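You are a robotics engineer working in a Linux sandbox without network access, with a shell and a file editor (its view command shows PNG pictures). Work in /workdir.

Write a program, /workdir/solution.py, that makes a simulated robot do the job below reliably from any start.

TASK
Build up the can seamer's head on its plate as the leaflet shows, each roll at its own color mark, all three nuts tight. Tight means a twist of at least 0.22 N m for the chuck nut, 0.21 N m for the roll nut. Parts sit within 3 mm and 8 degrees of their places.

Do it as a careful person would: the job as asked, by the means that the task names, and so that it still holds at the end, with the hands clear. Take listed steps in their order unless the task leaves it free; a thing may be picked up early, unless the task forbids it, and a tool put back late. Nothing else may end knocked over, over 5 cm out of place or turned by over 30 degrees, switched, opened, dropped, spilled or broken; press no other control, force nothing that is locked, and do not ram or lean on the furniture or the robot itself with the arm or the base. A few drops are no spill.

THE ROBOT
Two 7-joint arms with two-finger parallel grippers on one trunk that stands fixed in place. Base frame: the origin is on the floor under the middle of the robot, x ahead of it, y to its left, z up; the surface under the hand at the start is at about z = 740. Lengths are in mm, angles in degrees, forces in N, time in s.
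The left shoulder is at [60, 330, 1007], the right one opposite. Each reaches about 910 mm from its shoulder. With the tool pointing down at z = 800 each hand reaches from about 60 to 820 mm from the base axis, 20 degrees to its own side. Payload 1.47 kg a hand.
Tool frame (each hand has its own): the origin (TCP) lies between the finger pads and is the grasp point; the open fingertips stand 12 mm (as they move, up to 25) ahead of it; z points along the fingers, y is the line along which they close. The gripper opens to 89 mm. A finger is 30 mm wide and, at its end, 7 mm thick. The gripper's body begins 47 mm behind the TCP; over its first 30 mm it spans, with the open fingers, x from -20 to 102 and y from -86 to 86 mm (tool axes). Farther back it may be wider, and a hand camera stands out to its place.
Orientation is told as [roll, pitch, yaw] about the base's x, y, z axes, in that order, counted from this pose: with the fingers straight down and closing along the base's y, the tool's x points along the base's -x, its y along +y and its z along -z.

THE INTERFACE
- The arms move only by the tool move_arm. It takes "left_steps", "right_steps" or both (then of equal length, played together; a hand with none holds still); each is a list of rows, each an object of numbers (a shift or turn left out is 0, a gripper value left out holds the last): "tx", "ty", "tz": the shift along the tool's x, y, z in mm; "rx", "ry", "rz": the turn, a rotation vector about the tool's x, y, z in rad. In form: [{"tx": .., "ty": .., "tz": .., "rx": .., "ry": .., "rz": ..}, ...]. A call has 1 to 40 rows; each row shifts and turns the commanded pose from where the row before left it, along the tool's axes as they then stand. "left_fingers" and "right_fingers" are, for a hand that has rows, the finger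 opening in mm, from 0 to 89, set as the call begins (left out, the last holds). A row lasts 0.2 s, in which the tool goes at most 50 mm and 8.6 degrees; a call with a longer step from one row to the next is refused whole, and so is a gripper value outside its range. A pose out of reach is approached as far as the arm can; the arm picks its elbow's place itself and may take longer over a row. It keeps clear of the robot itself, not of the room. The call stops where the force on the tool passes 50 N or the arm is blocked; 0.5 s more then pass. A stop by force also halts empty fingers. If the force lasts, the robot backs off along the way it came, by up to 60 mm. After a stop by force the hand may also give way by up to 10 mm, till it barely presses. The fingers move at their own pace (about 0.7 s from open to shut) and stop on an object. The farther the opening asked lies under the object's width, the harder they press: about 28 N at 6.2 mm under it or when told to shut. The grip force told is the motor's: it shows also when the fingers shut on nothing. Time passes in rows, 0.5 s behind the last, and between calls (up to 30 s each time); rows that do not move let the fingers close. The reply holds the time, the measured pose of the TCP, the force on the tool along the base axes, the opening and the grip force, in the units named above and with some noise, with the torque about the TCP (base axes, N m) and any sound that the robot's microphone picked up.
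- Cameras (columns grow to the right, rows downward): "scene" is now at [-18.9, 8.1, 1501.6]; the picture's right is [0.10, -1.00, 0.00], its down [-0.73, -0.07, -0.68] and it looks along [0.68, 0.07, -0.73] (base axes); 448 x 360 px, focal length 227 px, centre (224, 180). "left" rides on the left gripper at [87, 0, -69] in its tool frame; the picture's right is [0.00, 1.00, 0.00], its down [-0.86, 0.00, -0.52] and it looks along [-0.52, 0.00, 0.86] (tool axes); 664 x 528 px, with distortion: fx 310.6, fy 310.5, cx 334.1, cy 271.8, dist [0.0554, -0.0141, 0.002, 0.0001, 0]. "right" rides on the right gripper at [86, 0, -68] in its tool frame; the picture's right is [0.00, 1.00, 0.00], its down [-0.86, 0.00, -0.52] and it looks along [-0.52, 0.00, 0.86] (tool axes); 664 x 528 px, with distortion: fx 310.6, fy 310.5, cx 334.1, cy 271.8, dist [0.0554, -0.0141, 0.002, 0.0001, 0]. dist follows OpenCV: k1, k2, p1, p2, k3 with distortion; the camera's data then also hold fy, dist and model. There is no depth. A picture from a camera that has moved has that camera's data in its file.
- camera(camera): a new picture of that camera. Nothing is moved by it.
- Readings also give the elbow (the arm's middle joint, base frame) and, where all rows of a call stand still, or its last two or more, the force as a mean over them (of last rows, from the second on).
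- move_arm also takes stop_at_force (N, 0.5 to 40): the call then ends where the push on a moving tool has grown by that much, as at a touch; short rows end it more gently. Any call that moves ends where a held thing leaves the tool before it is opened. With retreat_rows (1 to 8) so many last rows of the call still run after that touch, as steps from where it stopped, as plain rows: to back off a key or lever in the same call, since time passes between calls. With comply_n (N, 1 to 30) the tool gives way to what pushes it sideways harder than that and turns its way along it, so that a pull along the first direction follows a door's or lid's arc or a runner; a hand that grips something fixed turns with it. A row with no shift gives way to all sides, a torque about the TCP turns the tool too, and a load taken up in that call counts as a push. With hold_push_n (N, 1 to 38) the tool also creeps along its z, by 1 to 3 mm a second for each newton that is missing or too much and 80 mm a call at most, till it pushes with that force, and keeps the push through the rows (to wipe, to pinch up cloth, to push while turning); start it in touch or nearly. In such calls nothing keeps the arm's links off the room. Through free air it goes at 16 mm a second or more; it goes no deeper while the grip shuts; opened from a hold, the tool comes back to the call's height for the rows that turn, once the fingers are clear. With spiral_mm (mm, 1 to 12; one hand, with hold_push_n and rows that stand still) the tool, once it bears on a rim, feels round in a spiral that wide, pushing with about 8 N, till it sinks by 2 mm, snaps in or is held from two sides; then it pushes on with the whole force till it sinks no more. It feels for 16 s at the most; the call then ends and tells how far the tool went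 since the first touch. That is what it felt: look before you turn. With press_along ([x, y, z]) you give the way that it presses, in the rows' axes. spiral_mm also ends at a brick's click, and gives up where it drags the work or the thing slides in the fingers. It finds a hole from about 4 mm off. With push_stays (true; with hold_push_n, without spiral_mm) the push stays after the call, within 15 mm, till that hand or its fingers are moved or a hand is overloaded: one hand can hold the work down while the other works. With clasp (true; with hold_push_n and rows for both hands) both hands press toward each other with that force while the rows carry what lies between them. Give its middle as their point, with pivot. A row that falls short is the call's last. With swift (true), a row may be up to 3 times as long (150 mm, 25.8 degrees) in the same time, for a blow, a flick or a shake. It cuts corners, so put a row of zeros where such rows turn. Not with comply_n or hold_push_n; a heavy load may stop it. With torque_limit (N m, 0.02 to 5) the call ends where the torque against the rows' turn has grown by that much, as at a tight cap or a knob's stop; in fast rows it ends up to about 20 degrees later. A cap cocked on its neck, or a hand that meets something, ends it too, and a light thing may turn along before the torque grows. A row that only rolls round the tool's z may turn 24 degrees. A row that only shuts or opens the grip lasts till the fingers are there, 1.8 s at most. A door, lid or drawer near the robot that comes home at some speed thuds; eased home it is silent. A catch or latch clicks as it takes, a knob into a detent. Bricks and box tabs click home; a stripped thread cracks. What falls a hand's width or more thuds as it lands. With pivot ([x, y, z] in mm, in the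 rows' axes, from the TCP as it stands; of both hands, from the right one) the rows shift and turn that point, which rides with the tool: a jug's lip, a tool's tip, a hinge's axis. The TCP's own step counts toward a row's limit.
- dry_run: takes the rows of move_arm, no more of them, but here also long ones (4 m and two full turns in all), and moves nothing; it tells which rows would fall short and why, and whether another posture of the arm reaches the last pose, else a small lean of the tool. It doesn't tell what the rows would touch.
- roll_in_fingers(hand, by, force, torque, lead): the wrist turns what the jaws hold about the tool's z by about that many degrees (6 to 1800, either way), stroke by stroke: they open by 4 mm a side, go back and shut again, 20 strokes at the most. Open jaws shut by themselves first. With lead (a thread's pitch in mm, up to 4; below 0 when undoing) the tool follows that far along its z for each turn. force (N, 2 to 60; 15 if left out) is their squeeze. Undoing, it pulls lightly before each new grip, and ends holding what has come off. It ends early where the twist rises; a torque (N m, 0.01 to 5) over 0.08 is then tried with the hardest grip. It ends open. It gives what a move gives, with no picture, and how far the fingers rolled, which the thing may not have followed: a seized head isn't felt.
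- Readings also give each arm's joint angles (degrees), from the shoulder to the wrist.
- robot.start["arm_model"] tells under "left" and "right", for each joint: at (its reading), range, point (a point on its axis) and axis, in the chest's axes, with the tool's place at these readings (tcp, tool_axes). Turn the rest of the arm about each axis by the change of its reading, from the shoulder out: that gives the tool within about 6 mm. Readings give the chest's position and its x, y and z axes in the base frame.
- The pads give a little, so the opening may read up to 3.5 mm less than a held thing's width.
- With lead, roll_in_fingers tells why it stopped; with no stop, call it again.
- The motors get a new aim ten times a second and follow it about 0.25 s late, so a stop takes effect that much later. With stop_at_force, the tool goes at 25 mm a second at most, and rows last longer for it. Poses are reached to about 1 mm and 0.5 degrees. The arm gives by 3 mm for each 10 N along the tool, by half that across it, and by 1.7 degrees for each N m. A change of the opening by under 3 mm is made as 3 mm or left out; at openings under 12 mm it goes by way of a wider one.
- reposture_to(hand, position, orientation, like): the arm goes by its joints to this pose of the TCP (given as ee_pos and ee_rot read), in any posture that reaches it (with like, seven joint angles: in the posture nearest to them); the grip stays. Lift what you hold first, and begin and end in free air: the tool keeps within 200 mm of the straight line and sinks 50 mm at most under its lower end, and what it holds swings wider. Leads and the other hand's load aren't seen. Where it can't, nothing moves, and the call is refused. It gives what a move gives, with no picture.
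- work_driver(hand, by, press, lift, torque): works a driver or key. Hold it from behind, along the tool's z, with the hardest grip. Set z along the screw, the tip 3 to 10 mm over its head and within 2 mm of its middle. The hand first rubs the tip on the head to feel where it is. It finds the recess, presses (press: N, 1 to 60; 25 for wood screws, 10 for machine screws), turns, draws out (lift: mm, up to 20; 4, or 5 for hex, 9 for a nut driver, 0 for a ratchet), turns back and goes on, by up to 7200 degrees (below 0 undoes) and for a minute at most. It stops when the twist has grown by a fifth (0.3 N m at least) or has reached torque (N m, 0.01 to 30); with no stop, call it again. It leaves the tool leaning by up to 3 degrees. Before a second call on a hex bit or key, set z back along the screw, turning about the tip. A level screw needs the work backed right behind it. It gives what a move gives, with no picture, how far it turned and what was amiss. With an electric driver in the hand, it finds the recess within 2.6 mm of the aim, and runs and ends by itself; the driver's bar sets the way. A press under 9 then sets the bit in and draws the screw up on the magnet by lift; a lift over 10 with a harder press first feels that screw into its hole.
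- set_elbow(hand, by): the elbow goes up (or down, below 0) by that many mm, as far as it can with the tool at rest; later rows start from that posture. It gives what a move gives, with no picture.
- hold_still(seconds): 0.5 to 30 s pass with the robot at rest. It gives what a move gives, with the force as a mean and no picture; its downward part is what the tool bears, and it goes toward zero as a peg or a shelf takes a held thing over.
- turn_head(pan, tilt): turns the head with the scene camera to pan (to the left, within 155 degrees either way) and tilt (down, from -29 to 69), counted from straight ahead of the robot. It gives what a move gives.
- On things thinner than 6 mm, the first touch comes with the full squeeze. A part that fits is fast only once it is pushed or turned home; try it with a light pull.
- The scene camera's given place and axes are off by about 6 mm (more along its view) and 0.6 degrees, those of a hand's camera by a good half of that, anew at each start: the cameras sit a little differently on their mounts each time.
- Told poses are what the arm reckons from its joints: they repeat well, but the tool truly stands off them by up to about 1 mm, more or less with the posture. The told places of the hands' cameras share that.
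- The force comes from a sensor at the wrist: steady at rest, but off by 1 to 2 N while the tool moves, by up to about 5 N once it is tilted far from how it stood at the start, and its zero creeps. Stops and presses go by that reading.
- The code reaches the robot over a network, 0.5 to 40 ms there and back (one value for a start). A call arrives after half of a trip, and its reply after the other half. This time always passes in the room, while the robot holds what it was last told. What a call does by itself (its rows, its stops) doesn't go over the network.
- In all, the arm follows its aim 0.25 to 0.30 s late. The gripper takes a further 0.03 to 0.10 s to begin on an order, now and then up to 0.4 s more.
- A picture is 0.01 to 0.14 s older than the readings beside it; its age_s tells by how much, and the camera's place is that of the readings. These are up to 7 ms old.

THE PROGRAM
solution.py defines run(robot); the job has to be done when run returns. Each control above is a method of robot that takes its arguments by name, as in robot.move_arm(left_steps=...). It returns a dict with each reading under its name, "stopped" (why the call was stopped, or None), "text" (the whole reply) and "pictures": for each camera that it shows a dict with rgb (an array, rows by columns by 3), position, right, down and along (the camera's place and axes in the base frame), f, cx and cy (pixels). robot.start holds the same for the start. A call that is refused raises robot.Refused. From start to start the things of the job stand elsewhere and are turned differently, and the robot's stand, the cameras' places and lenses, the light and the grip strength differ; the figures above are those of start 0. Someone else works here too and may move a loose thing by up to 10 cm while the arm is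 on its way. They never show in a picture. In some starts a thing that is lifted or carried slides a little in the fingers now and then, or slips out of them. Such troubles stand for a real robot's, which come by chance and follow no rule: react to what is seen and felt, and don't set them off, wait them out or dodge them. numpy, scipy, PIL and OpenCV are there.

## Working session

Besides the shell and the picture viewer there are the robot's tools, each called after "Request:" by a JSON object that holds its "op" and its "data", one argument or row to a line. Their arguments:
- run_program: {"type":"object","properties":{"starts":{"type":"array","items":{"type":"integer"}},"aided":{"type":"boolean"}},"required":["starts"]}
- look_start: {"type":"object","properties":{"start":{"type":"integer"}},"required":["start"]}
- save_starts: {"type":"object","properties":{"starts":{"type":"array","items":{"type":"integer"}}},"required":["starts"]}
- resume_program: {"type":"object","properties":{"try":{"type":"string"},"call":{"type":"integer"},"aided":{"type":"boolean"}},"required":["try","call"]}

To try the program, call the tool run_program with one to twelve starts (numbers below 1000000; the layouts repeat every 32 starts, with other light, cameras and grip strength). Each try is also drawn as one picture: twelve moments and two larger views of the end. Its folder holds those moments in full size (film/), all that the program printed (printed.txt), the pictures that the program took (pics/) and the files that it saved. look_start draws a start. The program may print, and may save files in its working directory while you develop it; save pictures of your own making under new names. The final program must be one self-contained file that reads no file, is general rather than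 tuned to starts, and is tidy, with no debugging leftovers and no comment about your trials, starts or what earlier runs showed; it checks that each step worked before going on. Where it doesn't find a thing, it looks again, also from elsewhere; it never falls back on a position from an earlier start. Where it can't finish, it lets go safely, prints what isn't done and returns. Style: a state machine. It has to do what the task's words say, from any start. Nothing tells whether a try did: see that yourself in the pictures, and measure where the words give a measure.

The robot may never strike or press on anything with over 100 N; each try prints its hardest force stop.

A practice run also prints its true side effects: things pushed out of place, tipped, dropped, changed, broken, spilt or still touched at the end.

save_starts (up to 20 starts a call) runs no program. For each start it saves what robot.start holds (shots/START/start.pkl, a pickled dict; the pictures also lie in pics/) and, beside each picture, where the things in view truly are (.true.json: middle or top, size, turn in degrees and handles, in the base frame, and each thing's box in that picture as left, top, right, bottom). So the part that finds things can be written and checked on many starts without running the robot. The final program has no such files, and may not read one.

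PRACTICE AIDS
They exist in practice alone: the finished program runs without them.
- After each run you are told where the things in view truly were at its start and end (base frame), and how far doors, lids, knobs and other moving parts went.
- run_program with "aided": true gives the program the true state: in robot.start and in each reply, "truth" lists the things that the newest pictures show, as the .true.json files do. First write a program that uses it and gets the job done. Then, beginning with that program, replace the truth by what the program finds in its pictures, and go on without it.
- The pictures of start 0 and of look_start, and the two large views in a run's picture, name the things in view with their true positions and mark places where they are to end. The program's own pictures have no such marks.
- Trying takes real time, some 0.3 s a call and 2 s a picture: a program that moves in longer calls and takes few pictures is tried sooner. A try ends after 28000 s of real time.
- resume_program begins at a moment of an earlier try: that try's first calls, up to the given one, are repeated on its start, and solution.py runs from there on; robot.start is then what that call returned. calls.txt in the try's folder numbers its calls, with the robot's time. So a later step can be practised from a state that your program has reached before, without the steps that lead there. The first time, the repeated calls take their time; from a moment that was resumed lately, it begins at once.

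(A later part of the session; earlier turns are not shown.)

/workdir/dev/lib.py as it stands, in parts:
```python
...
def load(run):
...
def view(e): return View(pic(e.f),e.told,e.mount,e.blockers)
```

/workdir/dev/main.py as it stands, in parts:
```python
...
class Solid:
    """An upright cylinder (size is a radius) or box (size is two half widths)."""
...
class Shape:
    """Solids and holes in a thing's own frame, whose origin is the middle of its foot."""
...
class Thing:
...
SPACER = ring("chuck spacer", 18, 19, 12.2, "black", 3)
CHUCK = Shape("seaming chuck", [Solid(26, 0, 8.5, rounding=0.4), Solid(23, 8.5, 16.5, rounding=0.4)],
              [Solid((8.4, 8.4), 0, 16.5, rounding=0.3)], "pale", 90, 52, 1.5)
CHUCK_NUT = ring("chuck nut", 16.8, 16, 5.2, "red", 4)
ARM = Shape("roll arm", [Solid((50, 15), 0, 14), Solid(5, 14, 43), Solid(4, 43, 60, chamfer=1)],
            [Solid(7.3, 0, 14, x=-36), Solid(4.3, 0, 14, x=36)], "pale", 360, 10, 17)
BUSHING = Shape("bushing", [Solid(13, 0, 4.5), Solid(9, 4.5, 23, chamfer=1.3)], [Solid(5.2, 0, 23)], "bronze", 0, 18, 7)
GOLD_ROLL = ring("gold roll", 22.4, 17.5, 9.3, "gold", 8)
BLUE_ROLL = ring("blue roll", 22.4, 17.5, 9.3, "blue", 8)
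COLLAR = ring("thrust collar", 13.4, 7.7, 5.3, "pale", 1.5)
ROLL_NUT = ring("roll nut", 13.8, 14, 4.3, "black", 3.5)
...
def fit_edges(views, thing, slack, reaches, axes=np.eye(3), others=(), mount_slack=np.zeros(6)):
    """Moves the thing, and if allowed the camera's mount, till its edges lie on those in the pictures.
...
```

View /workdir/pics/a.png

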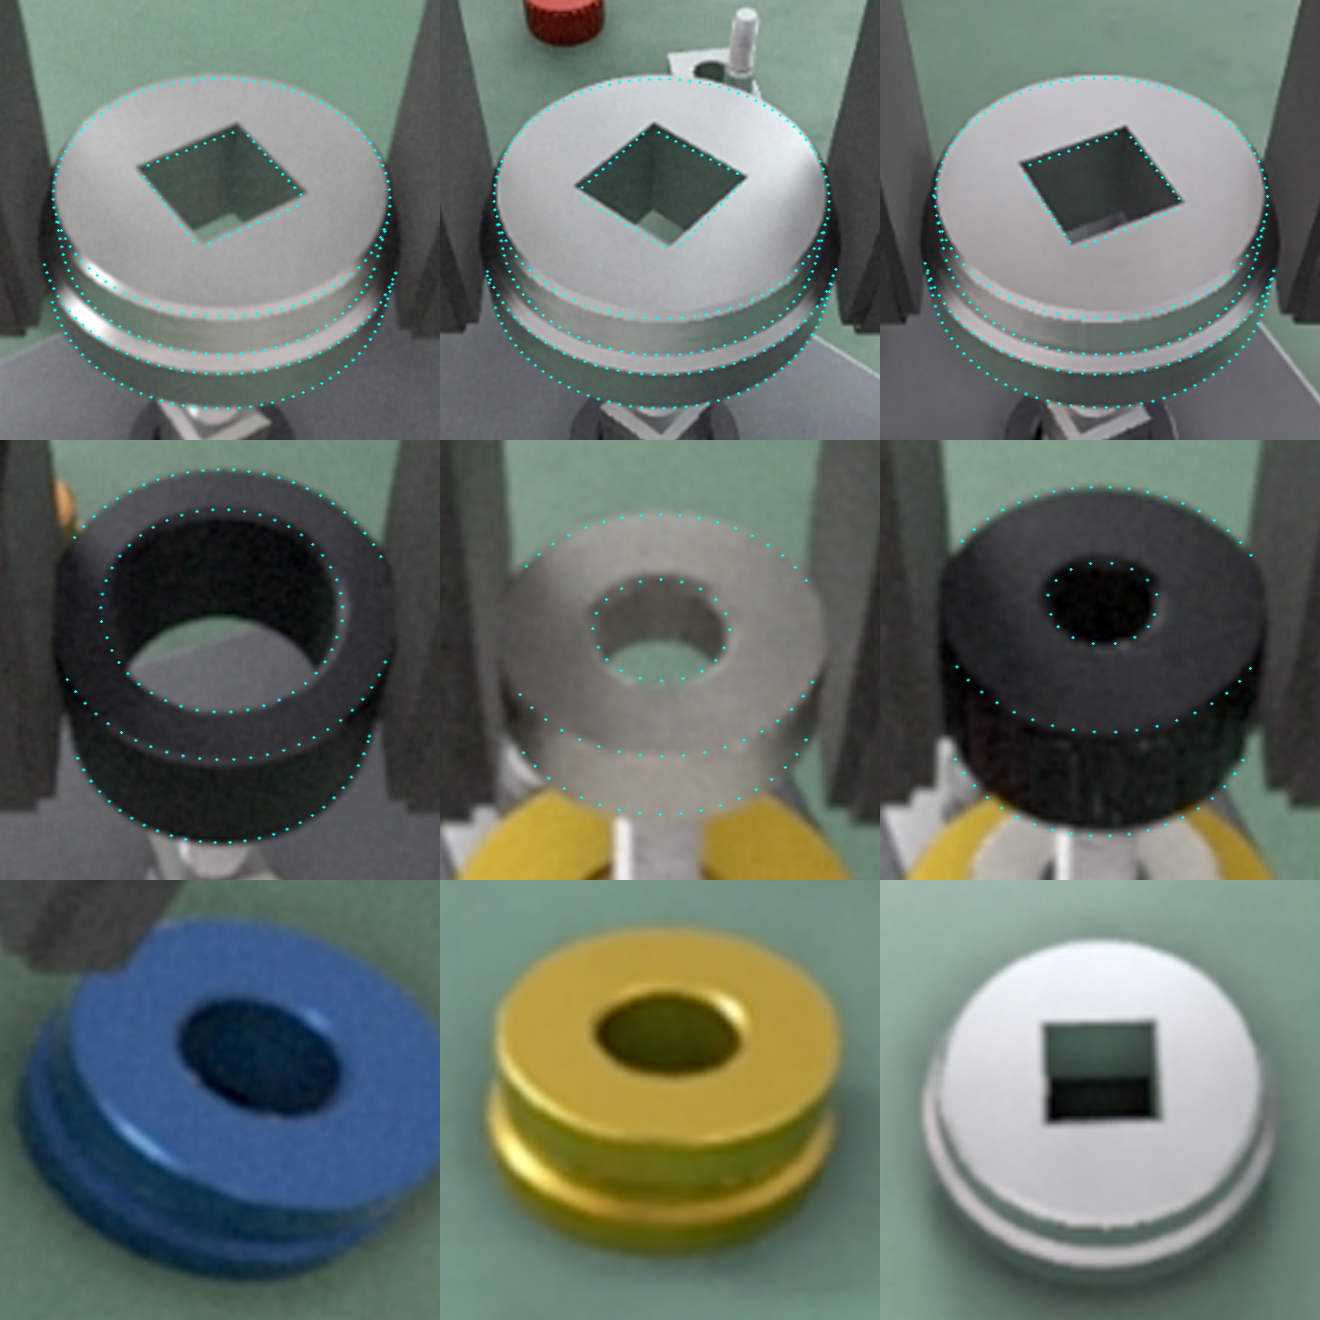

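```bash
cd /workdir/dev; cat > t21.py <<'E'
from lib import *
runs='010_start1 010_start2 011_start0 011_start3 011_start4 011_start5 011_start7'.split()
data={}
for run in runs:
    R,F=load(run)
    for e in F:
        if e.kind=='held' and not (run=='011_start4' and e.n==232) and not(run=='010_start1' and e.n==247): data.setdefault(e.things[1].shape,[]).append((e,e.things[1].pose,e.blockers[0][0].pose[:3,:3]))
        if e.kind=='parts':
            for t in e.things:
                if np.linalg.norm(t.pose[:3,3]-e.told[:3,3])<195: data.setdefault(t.shape,[]).append((e,t.pose,np.eye(3)))
def ring2(p): return [Solid(p[0],0,p[1],rounding=p[2])],[Solid(p[3],0,p[1],rounding=p[4])]
def roll(p): return [Solid(p[0],0,p[5],rounding=p[2]),Solid(p[0]-3,p[5],p[6]),Solid(p[0],p[6],p[1],rounding=p[2])],[Solid(p[3],0,p[1],rounding=p[4])]
M={'chuck':([CHUCK],lambda p:([Solid(p[0],0,p[1],rounding=p[2]),Solid(p[3],p[1],p[4],rounding=p[5])],[Solid((p[6],p[6]),0,p[4],rounding=0)]),[26,8.5,.5,23,17,.6,8.5]),
 'spacer':([SPACER],ring2,[18,19,.8,12,.8]),'nut':([CHUCK_NUT],ring2,[16.8,16,.8,5.2,.8]),'collar':([COLLAR],ring2,[13.4,7.7,.8,5.3,.8]),'rnut':([ROLL_NUT],ring2,[13.8,14,.8,4.3,.8]),
 'roll':([GOLD_ROLL,BLUE_ROLL],roll,[22.4,17.5,.8,9.3,.8,6,11.5]),
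 'bush':([BUSHING],lambda p:([Solid(p[0],0,p[1],rounding=p[2]),Solid(p[3],p[1],p[4],chamfer=p[5])],[Solid(p[6],0,p[4],rounding=p[7])]),[13,4.5,.8,9,23,1.3,5.2,.8]),
 'arm':([ARM],lambda p:([Solid((p[0],p[1]),0,p[2],rounding=p[3]),Solid(5,p[2],p[4]),Solid(4,p[4],p[5],chamfer=1)],[Solid(p[6],0,p[2],x=-36),Solid(p[7],0,p[2],x=36)]),[50,15,14,.8,43,60,7.3,4.3])}
for key in sys.argv[1:]:
    shapes,make,p=M[key]; p=np.array(p,float); D=[d for s in shapes for d in data[s]]; D=D[::max(1,len(D)//14)]; V=[view(d[0]) for d in D]
    def score(p):
        so,ho=make(p); sh=Shape('x',so,ho); r=[]
        for v,(e,pose,ax) in zip(V,D): r.append(fit_edges([v],Thing(sh,pose),[2,2,0,0,0,4 if shapes[0].period else 0],(4,2,2),ax))
        return np.mean(r)
    best=score(p); s0=best
    for step in (.4,.25,.15):
        for k in range(len(p)):
            for sg in (1,-1):
                n=0
                while n<4:
                    q=p.copy(); q[k]+=sg*step
                    if q[k]<0: break
                    s=score(q)
                    if s>best+.0015: best,p=s,q; n+=1
                    else: break
                if n: break
    print(key,len(D),'%.2f -> %.2f'%(s0,best),p.round(2),flush=True)
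E
(OMP_NUM_THREADS=1 python3 t21.py chuck spacer nut collar > /tmp/o1 2>&1 &  OMP_NUM_THREADS=1 python3 t21.py rnut roll bush arm > /tmp/o2 2>&1; wait); cat /tmp/o1 /tmp/o2
```

```text
chuck 13 0.61 -> 0.70 [26.    8.5   0.1  23.95 16.75  1.55  8.5 ]
spacer 13 0.67 -> 0.77 [18.   19.65  0.95 12.4   0.65]
nut 14 0.75 -> 0.80 [16.8  16.15  1.05  6.15  0.  ]
collar 17 0.69 -> 0.78 [13.55  8.35  0.8   5.55  0.8 ]
rnut 13 0.70 -> 0.71 [13.8  13.85  0.8   4.3   0.8 ]
roll 22 0.64 -> 0.67 [22.4 17.9  0.8  9.3  0.8  6.  11.9]
bush 26 0.69 -> 0.75 [13.4   4.5   0.65  9.   23.    1.2   5.2   1.2 ]
arm 19 0.68 -> 0.79 [50.65 15.4  13.6   0.8  43.   60.25  7.3   4.3 ]
```

```bash
cd /workdir; ls; wc -l src/*; cat dev/build.sh; cat src/a_geometry.py
```

```text
dev
montage.py
pics
runs
shots
solution.py
src
start0
  255 src/a_geometry.py
  318 src/b_vision.py
  191 src/c_motion.py
  126 src/d_plan.py
  437 src/e_job.py
   60 src/z_debug.py
 1387 total
#!/bin/sh
cd /workdir
if [ "$1" = final ]; then cat src/[a-y]_*.py > solution.py; else cat src/[a-z]_*.py > solution.py; fi
python -c "import ast;ast.parse(open('/workdir/solution.py').read())" && wc -l solution.py
"""Builds up the can seamer's head on its plate, in the leaflet's order.

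Lengths are in mm, angles in degrees, forces in N; a pose is a 4 x 4 matrix.
"""
from dataclasses import dataclass, field
from enum import Enum, auto
from functools import cached_property, lru_cache
from itertools import product

import cv2
import numpy as np
from scipy.ndimage import gaussian_filter1d
from scipy.spatial.transform import Rotation

TABLE = 740.0
PLATE_TOP = TABLE + 44.0
UP = np.array([0.0, 0.0, 1.0])


# ------------------------------------------------------------------ geometry

def pose_at(position, axes=None):
    pose = np.eye(4)
    pose[:3, 3] = position
    if axes is not None:
        pose[:3, :3] = axes
    return pose


def turn(degrees, axis=UP):
    return Rotation.from_rotvec(np.radians(degrees) * np.asarray(axis, float)).as_matrix()


def carry(pose, points):
    return np.asarray(points, float) @ pose[:3, :3].T + pose[:3, 3]


def shifted(pose, shift):
    return pose_at(pose[:3, 3] + shift, pose[:3, :3])


def inverse(pose):
    return pose_at(-pose[:3, 3] @ pose[:3, :3], pose[:3, :3].T)


def unit(vectors):
    return vectors / (np.linalg.norm(vectors, axis=-1, keepdims=True) + 1e-12)


def bearing(vector):
    return np.degrees(np.arctan2(vector[1], vector[0]))


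def wrapped(angle, period=360.0):
    return (angle + period / 2) % period - period / 2


def angle_between(a, b):
    return np.degrees(np.arccos(np.clip(unit(a) @ unit(b), -1, 1)))


def gap(a, b):
    """Level distance between the origins of two poses."""
    return np.linalg.norm(a[:2, 3] - b[:2, 3])


class Solid:
    """An upright cylinder (size is a radius) or box (size is two half widths)."""

    def __init__(self, size, low, high, x=0.0, y=0.0, rounding=0.8, chamfer=0.0):
        self.is_round = np.isscalar(size)
        self.half = np.array([*np.broadcast_to(size, 2), (high - low) / 2], float)
        self.centre = np.array([x, y, (low + high) / 2], float)
        self.rounding, self.chamfer = rounding, chamfer

    def distance(self, points):
        offset = points - self.centre
        beyond = np.abs(offset) - self.half
        if self.is_round:
            radial = np.hypot(offset[..., 0], offset[..., 1]) - self.half[0]
            beyond = np.stack([radial, beyond[..., 2]], -1)
        return np.linalg.norm(np.maximum(beyond, 0), axis=-1) + np.minimum(beyond.max(-1), 0)

    def entry(self, eye, rays, grow):
        """How far along each ray the solid begins; infinite for a miss."""
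        start, half = eye - self.centre, self.half + grow
        near, far = 0.0, np.inf
        for k in [2] if self.is_round else range(3):
            step = 1 / (rays[..., k] + 1e-12)
            middle, spread = -start[k] * step, half[k] * np.abs(step)
            near, far = np.maximum(near, middle - spread), np.minimum(far, middle + spread)
        if self.is_round:
            level = rays[..., 0] ** 2 + rays[..., 1] ** 2 + 1e-12
            middle = -(rays[..., :2] @ start[:2]) / level
            spread = np.sqrt(np.maximum(middle ** 2 - (start[:2] @ start[:2] - half[0] ** 2) / level, 0))
            near, far = np.maximum(near, middle - spread), np.minimum(far, middle + spread)
        return np.where(near < far, near, np.inf)

    def rim(self, height, spacing, inset=0.0):
        """Points round the solid at a height over its centre, and the wall's normals there."""
        half = self.half - inset
        if self.is_round:
            angles = np.linspace(0, 2 * np.pi, max(10, int(2 * np.pi * half[0] / spacing)), endpoint=False)
            normals = np.c_[np.cos(angles), np.sin(angles), 0 * angles]
            points = normals * half[0]
        else:
            points, normals = [], []
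            for across, along in ((0, 1), (1, 0)):
                count = max(3, int(2 * half[along] / spacing))
                steps = np.linspace(-half[along], half[along], count + 2)[1:-1, None] * np.eye(3)[along]
                for normal in (np.eye(3)[across], -np.eye(3)[across]):
                    points.append(steps + normal * half[across])
                    normals.append(np.tile(normal, (count, 1)))
            points, normals = np.vstack(points), np.vstack(normals)
        return points + self.centre + height * UP, normals

    def edges(self, eye, spacing, hollow=False):
        """The edges that face the eye: their corners, where they seem to lie, and their directions."""
        top, slope = self.half[2], self.chamfer
        points, wall = self.rim(top, spacing, slope)
        groups = [(points, -wall if hollow else wall, UP + 0 * wall)]
        if not hollow:
            points, wall = self.rim(-top, spacing)
            groups.append((points, wall, -UP + 0 * wall))
        if slope:
            points, wall = self.rim(top - slope, spacing)
            groups.append((points, wall, unit(wall + UP)))
        found = []
        for points, one, other in groups:
            sight = unit(eye - points)
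            a, b = (one * sight).sum(1, keepdims=True), (other * sight).sum(1, keepdims=True)
            bulge = unit(np.where(a * b < 0, np.abs(b) * one + np.abs(a) * other, one + other))
            seeming = points + (0 if slope else self.rounding) * (bulge - one - other)
            found.append(np.stack([points, seeming, unit(np.cross(one, other))], 1)[np.maximum(a, b)[:, 0] > 0])
        if self.is_round and not hollow:
            sight = (eye - self.centre) * [1, 1, 0]
            aside = np.degrees(np.arccos(min(1.0, self.half[0] / (np.linalg.norm(sight) + 1e-9))))
            heights = np.arange(1.5 - top, top - 1 - slope, spacing)[:, None] * UP
            for side in (aside, -aside):
                points = self.centre + turn(side) @ unit(sight) * self.half[0] + heights
                found.append(np.stack([points, points, UP + 0 * points], 1))
        return np.vstack(found)

    def skin(self, spacing):
        """Points all over the surface."""
        steps = [np.linspace(-h, h, int(np.ceil(2 * h / spacing)) + 1) for h in self.half]
        if self.is_round:
            return np.vstack([self.rim(height, spacing)[0] for height in steps[2]])
        points = np.stack(np.meshgrid(*steps), -1).reshape(-1, 3)
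        return points[np.isclose(np.abs(points), self.half).any(1)] + self.centre


@dataclass(eq=False)
class Shape:
    """Solids and holes in a thing's own frame, whose origin is the middle of its foot."""
    name: str
    solids: list
    holes: list = field(default_factory=list)
    colour: str = ""
    period: float = 0.0   # turn after which it fits again; 0 for a round thing
    girth: float = 0.0    # width where the fingers take it
    tips: float = 2.0     # height of the fingertips over its foot in the grip

    @property
    def height(self):
        return max(solid.centre[2] + solid.half[2] for solid in self.solids)

    @cached_property
    def skin(self):
        return np.vstack([solid.skin(7) for solid in self.solids])

    @cached_property
    def extent(self):
        return max(np.linalg.norm(np.abs(solid.centre) + solid.half) for solid in self.solids)


@dataclass(eq=False)
class Thing:
    shape: Shape
    pose: np.ndarray
    score: float = 0.0

    @property
    def skin(self):
        return carry(self.pose, self.shape.skin)

    def distance(self, points):
        local = carry(inverse(self.pose), points)
        return np.min([solid.distance(local) for solid in self.shape.solids], 0)

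    def entry(self, eye, rays, grow=0.0):
        eye, rays = carry(inverse(self.pose), eye), rays @ self.pose[:3, :3]
        return np.min([solid.entry(eye, rays, grow) for solid in self.shape.solids], 0)

    def edges(self, eye, spacing, blockers):
        """Points and directions, in its own frame, of the edges that the eye can see."""
        local = carry(inverse(self.pose), eye)
        edges = np.vstack([solid.edges(local, spacing) for solid in self.shape.solids]
                          + [hole.edges(local, spacing, True) for hole in self.shape.holes])
        rays = carry(self.pose, edges[:, 0]) - eye
        seen = self.entry(eye, rays, -0.15) > 1
        for blocker, margin in blockers:
            seen &= blocker.entry(eye, rays, margin) > 1
        return edges[seen, 1], edges[seen, 2]


def ring(name, radius, height, bore, colour, tips):
    return Shape(name, [Solid(radius, 0, height)], [Solid(bore, 0, height)], colour, 0, 2 * radius, tips)


SPACER = ring("chuck spacer", 18, 19, 12.2, "black", 3)
CHUCK = Shape("seaming chuck", [Solid(26, 0, 8.5, rounding=0.4), Solid(23, 8.5, 16.5, rounding=0.4)],
              [Solid((8.4, 8.4), 0, 16.5, rounding=0.3)], "pale", 90, 52, 1.5)
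CHUCK_NUT = ring("chuck nut", 16.8, 16, 5.2, "red", 4)
ARM = Shape("roll arm", [Solid((50, 15), 0, 14), Solid(5, 14, 43), Solid(4, 43, 60, chamfer=1)],
            [Solid(7.3, 0, 14, x=-36), Solid(4.3, 0, 14, x=36)], "pale", 360, 10, 17)
BUSHING = Shape("bushing", [Solid(13, 0, 4.5), Solid(9, 4.5, 23, chamfer=1.3)], [Solid(5.2, 0, 23)], "bronze", 0, 18, 7)
GOLD_ROLL = ring("gold roll", 22.4, 17.5, 9.3, "gold", 8)
BLUE_ROLL = ring("blue roll", 22.4, 17.5, 9.3, "blue", 8)
COLLAR = ring("thrust collar", 13.4, 7.7, 5.3, "pale", 1.5)
ROLL_NUT = ring("roll nut", 13.8, 14, 4.3, "black", 3.5)
PARTS = (SPACER, CHUCK, CHUCK_NUT, ARM, BUSHING, GOLD_ROLL, BLUE_ROLL, COLLAR, ROLL_NUT)

STUD_Y = 58.0
PLATE = Shape("plate", [Solid((60, 95), -12, 0, rounding=2), Solid(11.5, 0, 17.5, chamfer=1),
                        Solid((8, 8), 17.5, 35.4, chamfer=2), Solid(5, 35.4, 55, chamfer=1.2)]
              + [Solid(radius, 0, height, x, y, chamfer=1.6)
                 for x, radius, height in ((-36, 7, 24), (36, 4, 18.5)) for y in (STUD_Y, -STUD_Y)])
PEDESTAL = Shape("pedestal", [Solid((54, 88), TABLE - PLATE_TOP, -12)])
LEAFLET = Shape("leaflet", [Solid((90, 210), 0, 297, x=90)])
LEAFLET_LEAN = 27.0


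def tip_reach(opening):
    """How far the fingertips stand ahead of the TCP; they swing on 55 mm links."""
    return np.sqrt(55.0 ** 2 - (opening / 2 - 9.035) ** 2) - 30.04


@lru_cache(maxsize=None)
def hand_shape(opening):
    """The gripper in its tool frame, without the camera."""
    tip, inner = tip_reach(opening), opening / 2
    solids = [Solid((30, 52), -62, -46), Solid((37, 58), -165, -62), Solid((10, 25), -118, -68, x=-46)]
    for side in (1, -1):
        for width, near, far, start, end in ((15, 0, 7, 0, 7), (15, 0, 14, 7, 37), (10, 0, 20, 37, 50),
                                             (10, 2, 34, 50, 62), (10, 2, 49, 62, 95)):
            solids.append(Solid((width, (far - near) / 2), tip - end, tip - start, y=side * (inner + (near + far) / 2)))
    return Shape("hand", solids)


@lru_cache(maxsize=None)
def hand_skin(opening):
    """Points all over the gripper and its camera, in the tool frame."""
    camera = Solid((18, 17), -95, -46, x=86)
    return np.vstack([solid.skin(6 if solid.centre[2] > -90 else 20) for solid in hand_shape(opening).solids + [camera]])
```

```bash
cd /workdir; cat src/b_vision.py
```

```text
# -------------------------------------------------------------------- vision

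def camera_pose(picture):
    u, _, vt = np.linalg.svd(np.array([picture["right"], picture["down"], picture["along"]], float).T)
    return pose_at(picture["position"], u @ vt)


class View:
    """One picture with its camera; mount corrects the camera's told place (mm) and aim (degrees)."""

    def __init__(self, picture, told, mount=np.zeros(6), blockers=()):
        self.image, self.told = np.asarray(picture["rgb"], np.float32), told
        self.focal = np.array([picture["f"], picture.get("fy", picture["f"])], float)
        self.centre = np.array([picture["cx"], picture["cy"]], float)
        self.lens = np.array(picture.get("dist", np.zeros(5)), float)
        self.blockers = list(blockers)
        self.remount(mount)

    def remount(self, mount):
        self.mount = mount
        self.pose = self.told @ pose_at(mount[:3], turn(1, mount[3:]))
        self.eye = self.pose[:3, 3]

    def lower(self, height):
        """Corrects a picture that was taken lower than it was told."""
        self.told = shifted(self.told, -height * UP)
        self.blockers = [(Thing(thing.shape, shifted(thing.pose, -height * UP)), margin) for thing, margin in self.blockers]
        self.remount(self.mount)

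    def project(self, points):
        seen = (points - self.eye) @ self.pose[:3, :3]
        x, y = (np.clip(seen[..., k] / np.maximum(seen[..., 2], 1), -1.6, 1.6) for k in (0, 1))
        k1, k2, p1, p2, k3 = self.lens
        r2 = np.minimum(x * x + y * y, 2.5)
        scale = 1 + r2 * (k1 + r2 * (k2 + r2 * k3))
        return self.centre + self.focal * np.stack([x * scale + 2 * p1 * x * y + p2 * (r2 + 2 * x * x),
                                                    y * scale + 2 * p2 * x * y + p1 * (r2 + 2 * y * y)], -1)

    def rays(self, pixels):
        matrix = np.array([[self.focal[0], 0, self.centre[0]], [0, self.focal[1], self.centre[1]], [0, 0, 1]])
        flat = cv2.undistortPoints(np.array(pixels, float).reshape(-1, 1, 2), matrix, self.lens)[:, 0]
        return (np.c_[flat, np.ones(len(flat))] @ self.pose[:3, :3].T).reshape(*np.shape(pixels)[:-1], 3)

    def on_level(self, rays, height):
        return self.eye + rays * (height - self.eye[2]) / np.minimum(rays[..., 2:], -1e-3)

    def inside(self, pixels, border=3):
        return ((pixels >= border) & (pixels < np.array(self.image.shape[1::-1]) - border)).all(-1)


def sample(image, pixels, mode=cv2.INTER_LINEAR):
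    return cv2.remap(image, np.asarray(pixels, np.float32), None, mode)


def find_edges(view, pixels, normals, reach):
    """Offset along each normal to the likeliest edge within reach (px), and that edge's strength."""
    offsets = np.arange(-reach - 2, reach + 2.01, 0.25)
    line, along = pixels[:, None] + normals[:, None] * offsets[:, None], normals[:, None, ::-1] * [1, -1]
    profile = sum(sample(view.image, line + k * along, cv2.INTER_CUBIC) for k in (-1, 0, 1)) / 3
    # The lens blurs in linear light, so only there is an edge steepest at its true place.
    profile = np.maximum(profile, 1)
    level = profile.mean(1, keepdims=True)
    profile = (profile / level) ** 2.2 * level / 2.2
    slope = 4 * np.linalg.norm(gaussian_filter1d(profile, 2, axis=1, order=1), axis=2)
    before, here, after, offsets = slope[:, :-2], slope[:, 1:-1], slope[:, 2:], offsets[1:-1]
    peaks = (here > before) & (here >= after) & (np.abs(offsets) <= reach)
    best = np.arange(len(pixels)), np.argmax(peaks * here * np.exp(-0.5 * (offsets / reach) ** 2), 1)
    a, b, c = before[best], here[best], after[best]
    return offsets[best[1]] + 0.125 * (a - c) / np.minimum(a - 2 * b + c, -1e-6), b * peaks[best]


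def fit_edges(views, thing, slack, reaches, axes=np.eye(3), others=(), mount_slack=np.zeros(6)):
    """Moves the thing, and if allowed the camera's mount, till its edges lie on those in the pictures.

    slack holds the expected errors along and about the axes; the result is the share of edges found.
    """
    spread = np.r_[slack, mount_slack].astype(float)
    free = np.flatnonzero(spread)
    first, mount, change, support = thing.pose, views[0].mount, np.zeros(12), 0.0
    middle = carry(first, thing.shape.solids[0].centre)

    def apply(delta):
        spin = turn(1, axes @ delta[3:6])
        thing.pose = pose_at(middle + axes @ delta[:3] - spin @ middle, spin) @ first
        if spread[6:].any():
            for view in views:
                view.remount(mount + delta[6:])

    for reach in reaches:
        matches = []
        for view in views:
            spacing = max(1.5, 4 * np.linalg.norm(view.eye - middle) / view.focal[0])
            points, tangents = thing.edges(view.eye, spacing, view.blockers + [(other, 0.0) for other in others])
            pixels = view.project(carry(thing.pose, points))
            normals = unit(view.project(carry(thing.pose, points + 0.1 * tangents)) - pixels)[:, ::-1] * [1, -1]
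            keep = view.inside(pixels)
            if keep.sum() > 5:
                offsets, strength = find_edges(view, pixels[keep], normals[keep], reach)
                found = pixels[keep] + normals[keep] * offsets[:, None]
                matches.append((view, points[keep], normals[keep], found, np.clip((strength - 1.5) / 6, 0, 1)))
        if not matches:
            return 0.0
        trust = np.concatenate([match[4] for match in matches])

        def misses(delta):
            apply(delta)
            return np.concatenate([((view.project(carry(thing.pose, points)) - found) * normals).sum(1)
                                   for view, points, normals, found, _ in matches])

        miss = misses(change)
        slopes = np.stack([(misses(change + 0.01 * np.eye(12)[k]) - miss) / 0.01 for k in free], 1)
        step = np.zeros(len(free))
        for _ in range(5):
            weights = 0.5 * trust / (1 + (4 * (miss + slopes @ step) / reach) ** 2)
            step = -np.linalg.solve(slopes.T @ (slopes * weights[:, None]) + np.diag(spread[free] ** -2),
                                    slopes.T @ (miss * weights) + change[free] / spread[free] ** 2)
        change[free] += step
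        support = np.mean(trust * np.exp(-0.5 * (misses(change) / 0.7) ** 2))
    return support


def free_sight(view, rays, blockers):
    clear = np.ones(rays.shape[:-1], bool)
    for blocker, margin in blockers:
        clear &= np.isinf(blocker.entry(view.eye, rays, margin))
    return clear


def pixel_grid(left, top, right, bottom, step):
    return np.stack(np.meshgrid(np.arange(left, right, step), np.arange(top, bottom, step)), -1)


def over_table(spots):
    return (np.abs(spots[..., 0] - 620) < 370) & (np.abs(spots[..., 1]) < 640)


def colour_masks(view):
    """The pixels of each colour, judged against the table's green so that the light doesn't matter."""
    rows, columns = view.image.shape[:2]
    rays = view.rays(pixel_grid(4, 4, columns, rows, 8))
    logs = np.log(cv2.GaussianBlur(view.image, (0, 0), 0.7) + 6)
    table = logs[4::8, 4::8][over_table(view.on_level(rays, TABLE)) & free_sight(view, rays, view.blockers)]
    greenness = table[:, 1] - (table[:, 0] + table[:, 2]) / 2
    table = table[(greenness > 0.1) & (greenness < 0.4)]
    reference = np.median(table, 0) if len(table) > 20 else np.log([85, 115, 92])
    red, green, blue = np.moveaxis(logs - reference, -1, 0)
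    red, blue, bright = red - green, blue - green, (red + green + blue) / 3
    grey = (red > 0.17) & (red < 0.45) & (blue > 0.02) & (blue < 0.45)
    return {"pale": grey & (bright > 0.05),
            "grey": grey & (bright > -0.75) & (bright < 0.3),
            "black": (grey & (bright < -0.1)) | ((bright < -0.8) & (red > 0.08) & (red < 0.6) & (blue > 0)),
            "blue": (blue > 0.45) & (red < 0.12),
            "gold": (blue < -0.62) & (red > 0.25) & (red < 0.75),
            "bronze": (red > 0.42) & (red < 1.1) & (blue < -0.08) & (blue > -0.75),
            "red": (red > 0.9) & (blue > -0.45)}


def match_outline(view, mask, height, centre, span, yaws, weights):
    """Best level pose, near centre, for a pattern of weights(x, y) laid over a mask seen from above."""
    cell = 3.0
    steps = np.arange(-span - 260, span + 260, cell)
    grid = np.stack(np.broadcast_arrays(centre[0] + steps[:, None], centre[1] + steps, height), -1)
    above = sample(2 * mask.astype(np.float32) - 1, view.project(grid))
    above *= free_sight(view, grid - view.eye, view.blockers)
    allowed = (np.abs(steps[:, None]) <= span) & (np.abs(steps) <= span)
    x, y = np.meshgrid(*[np.arange(-84, 85) * cell] * 2, indexing="ij")
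    best = -np.inf, None
    for yaw in yaws:
        cos, sin = turn(yaw)[:2, 0]
        pattern = weights(cos * x + sin * y, cos * y - sin * x).astype(np.float32)
        scores = cv2.filter2D(above, -1, pattern / np.abs(pattern).sum(), borderType=cv2.BORDER_CONSTANT) * allowed
        if scores.max() > best[0]:
            best = scores.max(), pose_at(grid[np.unravel_index(scores.argmax(), scores.shape)], turn(yaw))
    return best


def find_plate(view, centre, span):
    """The plate as a grey rectangle with table round it, or None."""
    def weights(x, y):
        beyond = np.maximum(np.abs(x) - 60, np.abs(y) - 95)
        return 1.0 * ((beyond < 0) & (beyond > -25)) - 1.0 * ((beyond > 0) & (beyond < 18))

    score, pose = match_outline(view, colour_masks(view)["grey"], PLATE_TOP, centre, span, range(-40, 41, 2), weights)
    return Thing(PLATE, pose, score) if score > 0.4 else None


def find_leaflet(view, plate):
    """The leaflet, by the pale foot of its page somewhere behind the plate, or None."""
    def weights(x, y):
        foot = np.sign(x - 4.5) * (np.abs(x - 4.5) < 12) * (np.abs(y) < 210)
        return foot - 1.0 * ((x > 0) & (x < 30) & (np.abs(np.abs(y) - 228) < 12))

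    score, pose = match_outline(view, colour_masks(view)["pale"], TABLE, carry(plate.pose, [220, 0, 0]), 150,
                                range(-20, 21), weights)
    return Thing(LEAFLET, pose @ pose_at([0, 0, 0], turn(LEAFLET_LEAN, [0, 1, 0])), score) if score > 0.35 else None


def gold_side(view, plate):
    """+1 if the gold mark is on the plate's left and the blue one on its right, -1 if the reverse, 0 if unseen."""
    masks, votes = colour_masks(view), 0.0
    for side in (1, -1):
        label = [[-60, side * y, z] for y in range(40, 80, 2) for z in (-9, -7.5, -6, -4.5)]
        pixels = view.project(carry(plate.pose, label))[None]
        gold, blue = (sample(masks[colour].astype(np.float32), pixels).mean() for colour in ("gold", "blue"))
        votes += side * (gold - blue)
    return int(np.sign(votes)) if abs(votes) > 0.25 else 0


def match_colour(view, evidence, part, span):
    """Slides a part by up to span to where its colour fills it and ends round it.

    evidence is +1 on that colour, -1 off it and 0 where hidden; returns the agreement and the share in sight.
    """
    middle = carry(part.pose, part.shape.solids[0].centre)
    scale = view.focal[0] / ((middle - view.eye) @ view.pose[:3, 2])
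    corners = view.project(part.skin)
    low, high = corners.min(0) - 6 * scale - 2, corners.max(0) + 6 * scale + 2
    step = max(1.0, scale)
    pixels = pixel_grid(*low, *high, step)
    rays = view.rays(pixels)
    depth = part.entry(view.eye, rays)
    own = np.isfinite(depth)
    band = np.isfinite(part.entry(view.eye, rays, 4.0)) & np.isinf(part.entry(view.eye, rays, 1.2))
    if part.shape.colour == "pale":
        # Bright metal mirrors the table in its walls, so only the faces count.
        hits = view.eye + rays * np.where(own, depth, 0)[..., None]
        own &= part.distance(hits + 0.5 * UP) > 0.4
        for hole in part.shape.holes:
            in_hole = own & (hole.distance(carry(inverse(part.pose), hits)) < 0.01)
            own, band = own & ~in_hole, band | in_hole
    pattern = ((own / max(own.sum(), 1) - band / max(band.sum(), 1)) / 2).astype(np.float32)
    pad = int(span * scale / step)
    around = sample(evidence, pixel_grid(*(low - pad * step), *(high + pad * step), step))
    scores = cv2.matchTemplate(around, pattern, cv2.TM_CCORR)
    row, column = np.unravel_index(scores.argmax(), scores.shape)
    in_sight = np.abs(around[row:row + len(own), column:column + own.shape[1]] * pattern).sum()
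    pixel = view.project(middle) + (np.array([column, row]) - pad) * step
    part.pose = shifted(part.pose, view.on_level(view.rays(pixel), middle[2]) - middle) if pad else part.pose
    return scores.max(), in_sight


def fit_loose(view, evidence, shape, spot, blockers):
    """The part of this shape that best explains a patch of colour at a spot on the table, or None."""
    guesses = [Thing(shape, pose_at([*spot[:2], TABLE], turn(yaw))) for yaw in range(0, int(shape.period) or 1, 10)]
    for guess in guesses:
        guess.score = match_colour(view, evidence, guess, 18)[0]
    guesses.sort(key=lambda guess: -guess.score)
    part = guesses[0]
    if part.score < 0.25:
        return None
    match_colour(view, evidence, part, 6)
    ways = [part] + [Thing(shape, part.pose @ pose_at([0, 0, 0], turn(shape.period * share)))
                     for share in ([0.5] if shape.period else [])]
    for way in ways:
        scale = view.focal[0] / np.linalg.norm(way.pose[:3, 3] - view.eye)
        support = fit_edges([view], way, [2, 2, 0, 0, 0, 10 if shape.period else 0],
                            (2 + 2 * scale, 2 + scale, 2, 1.5), others=blockers)
        agreement, in_sight = match_colour(view, evidence, way, 0)
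        way.score = (agreement / in_sight + support) / 2 if in_sight > 0.75 else 0.0
    return max(ways, key=lambda way: way.score)


def find_parts(view, shapes, fixtures):
    """The parts of these shapes that stand on the table in this picture."""
    rows, columns = view.image.shape[:2]
    rays = view.rays(pixel_grid(1, 1, columns + 1, rows + 1, 3))
    spots = view.on_level(rays, TABLE)
    sight = free_sight(view, rays, view.blockers + [(thing, 3.0) for thing in fixtures])
    sight &= over_table(spots) & (np.linalg.norm(spots - view.eye, axis=-1) < 620)
    sight = sight.repeat(3, 0).repeat(3, 1)[:rows, :columns]
    masks, found = colour_masks(view), []
    for colour in dict.fromkeys(shape.colour for shape in shapes):
        evidence = ((2.0 * masks[colour] - 1) * sight).astype(np.float32)
        patches = cv2.morphologyEx((evidence > 0).astype(np.uint8), cv2.MORPH_CLOSE, np.ones((3, 3)))
        _, _, stats, middles = cv2.connectedComponentsWithStats(patches)
        for area, middle in zip(stats[1:, cv2.CC_STAT_AREA], middles[1:]):
            spot = view.on_level(view.rays(middle), TABLE + 12)
            area = area * ((spot - view.eye) @ view.pose[:3, 2] / view.focal[0]) ** 2
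            for shape in shapes:
                if shape.colour == colour and 0.25 < area / (4 * shape.solids[0].half[:2].prod()) < 4:
                    found.append(fit_loose(view, evidence, shape, spot, fixtures))
    parts = []
    for part in sorted(filter(None, found), key=lambda part: -part.score):
        sure = part.score > (0.7 if part.shape.colour == "pale" else 0.52)
        if sure and all(other.distance(part.pose[:3, 3] + 3 * UP) > 8 for other in parts):
            parts.append(part)
    return parts


def fit_held(view, part, axes, others):
    """Finds where a part sits between the fingers, whose axes are given; returns the share of edges found."""
    first, spin = part.pose, 4 if part.shape.period else 0
    support = fit_edges([view], part, [2, 0.5, 0, 0, 0, spin], (8, 6, 4, 3, 2, 2), axes, others)
    if support > 0.4 and np.linalg.norm(part.pose[:3, 3] - first[:3, 3]) < 1.6:
        return support
    # It may have slid along the pads or swung between them.
    middle, best = carry(first, [0, 0, part.shape.tips + 3]), (support + 0.08, part.pose)
    for across, along, swing in product((0, -4, 4), (0, -4, 4, 8), (0, -14, 14)):
        swung = turn(swing, axes[:, 1])
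        guess = Thing(part.shape, pose_at(middle + axes @ [across, 0, along] - swung @ middle, swung) @ first)
        score = fit_edges([view], guess, [4, 0.5, 4, 0.3, 10, 2 * spin], (8, 6, 4, 3, 2, 2), axes, others)
        if score > best[0]:
            support, best = score, (score, guess.pose)
    part.pose = best[1]
    return support


def fit_on_post(view, shape, seat, travel, others):
    """The part as it sits on its post, anywhere from its seat up to travel above."""
    best = None
    for height in np.arange(0, travel + 2, 3.0):
        part = Thing(shape, shifted(seat, height * UP))
        part.score = fit_edges([view], part, [0.3, 0.3, 3, 0, 0, 1 if shape.period else 0], (4, 3, 2, 2), others=others)
        if best is None or part.score > best.score + 0.02:
            best = part
    return best
```

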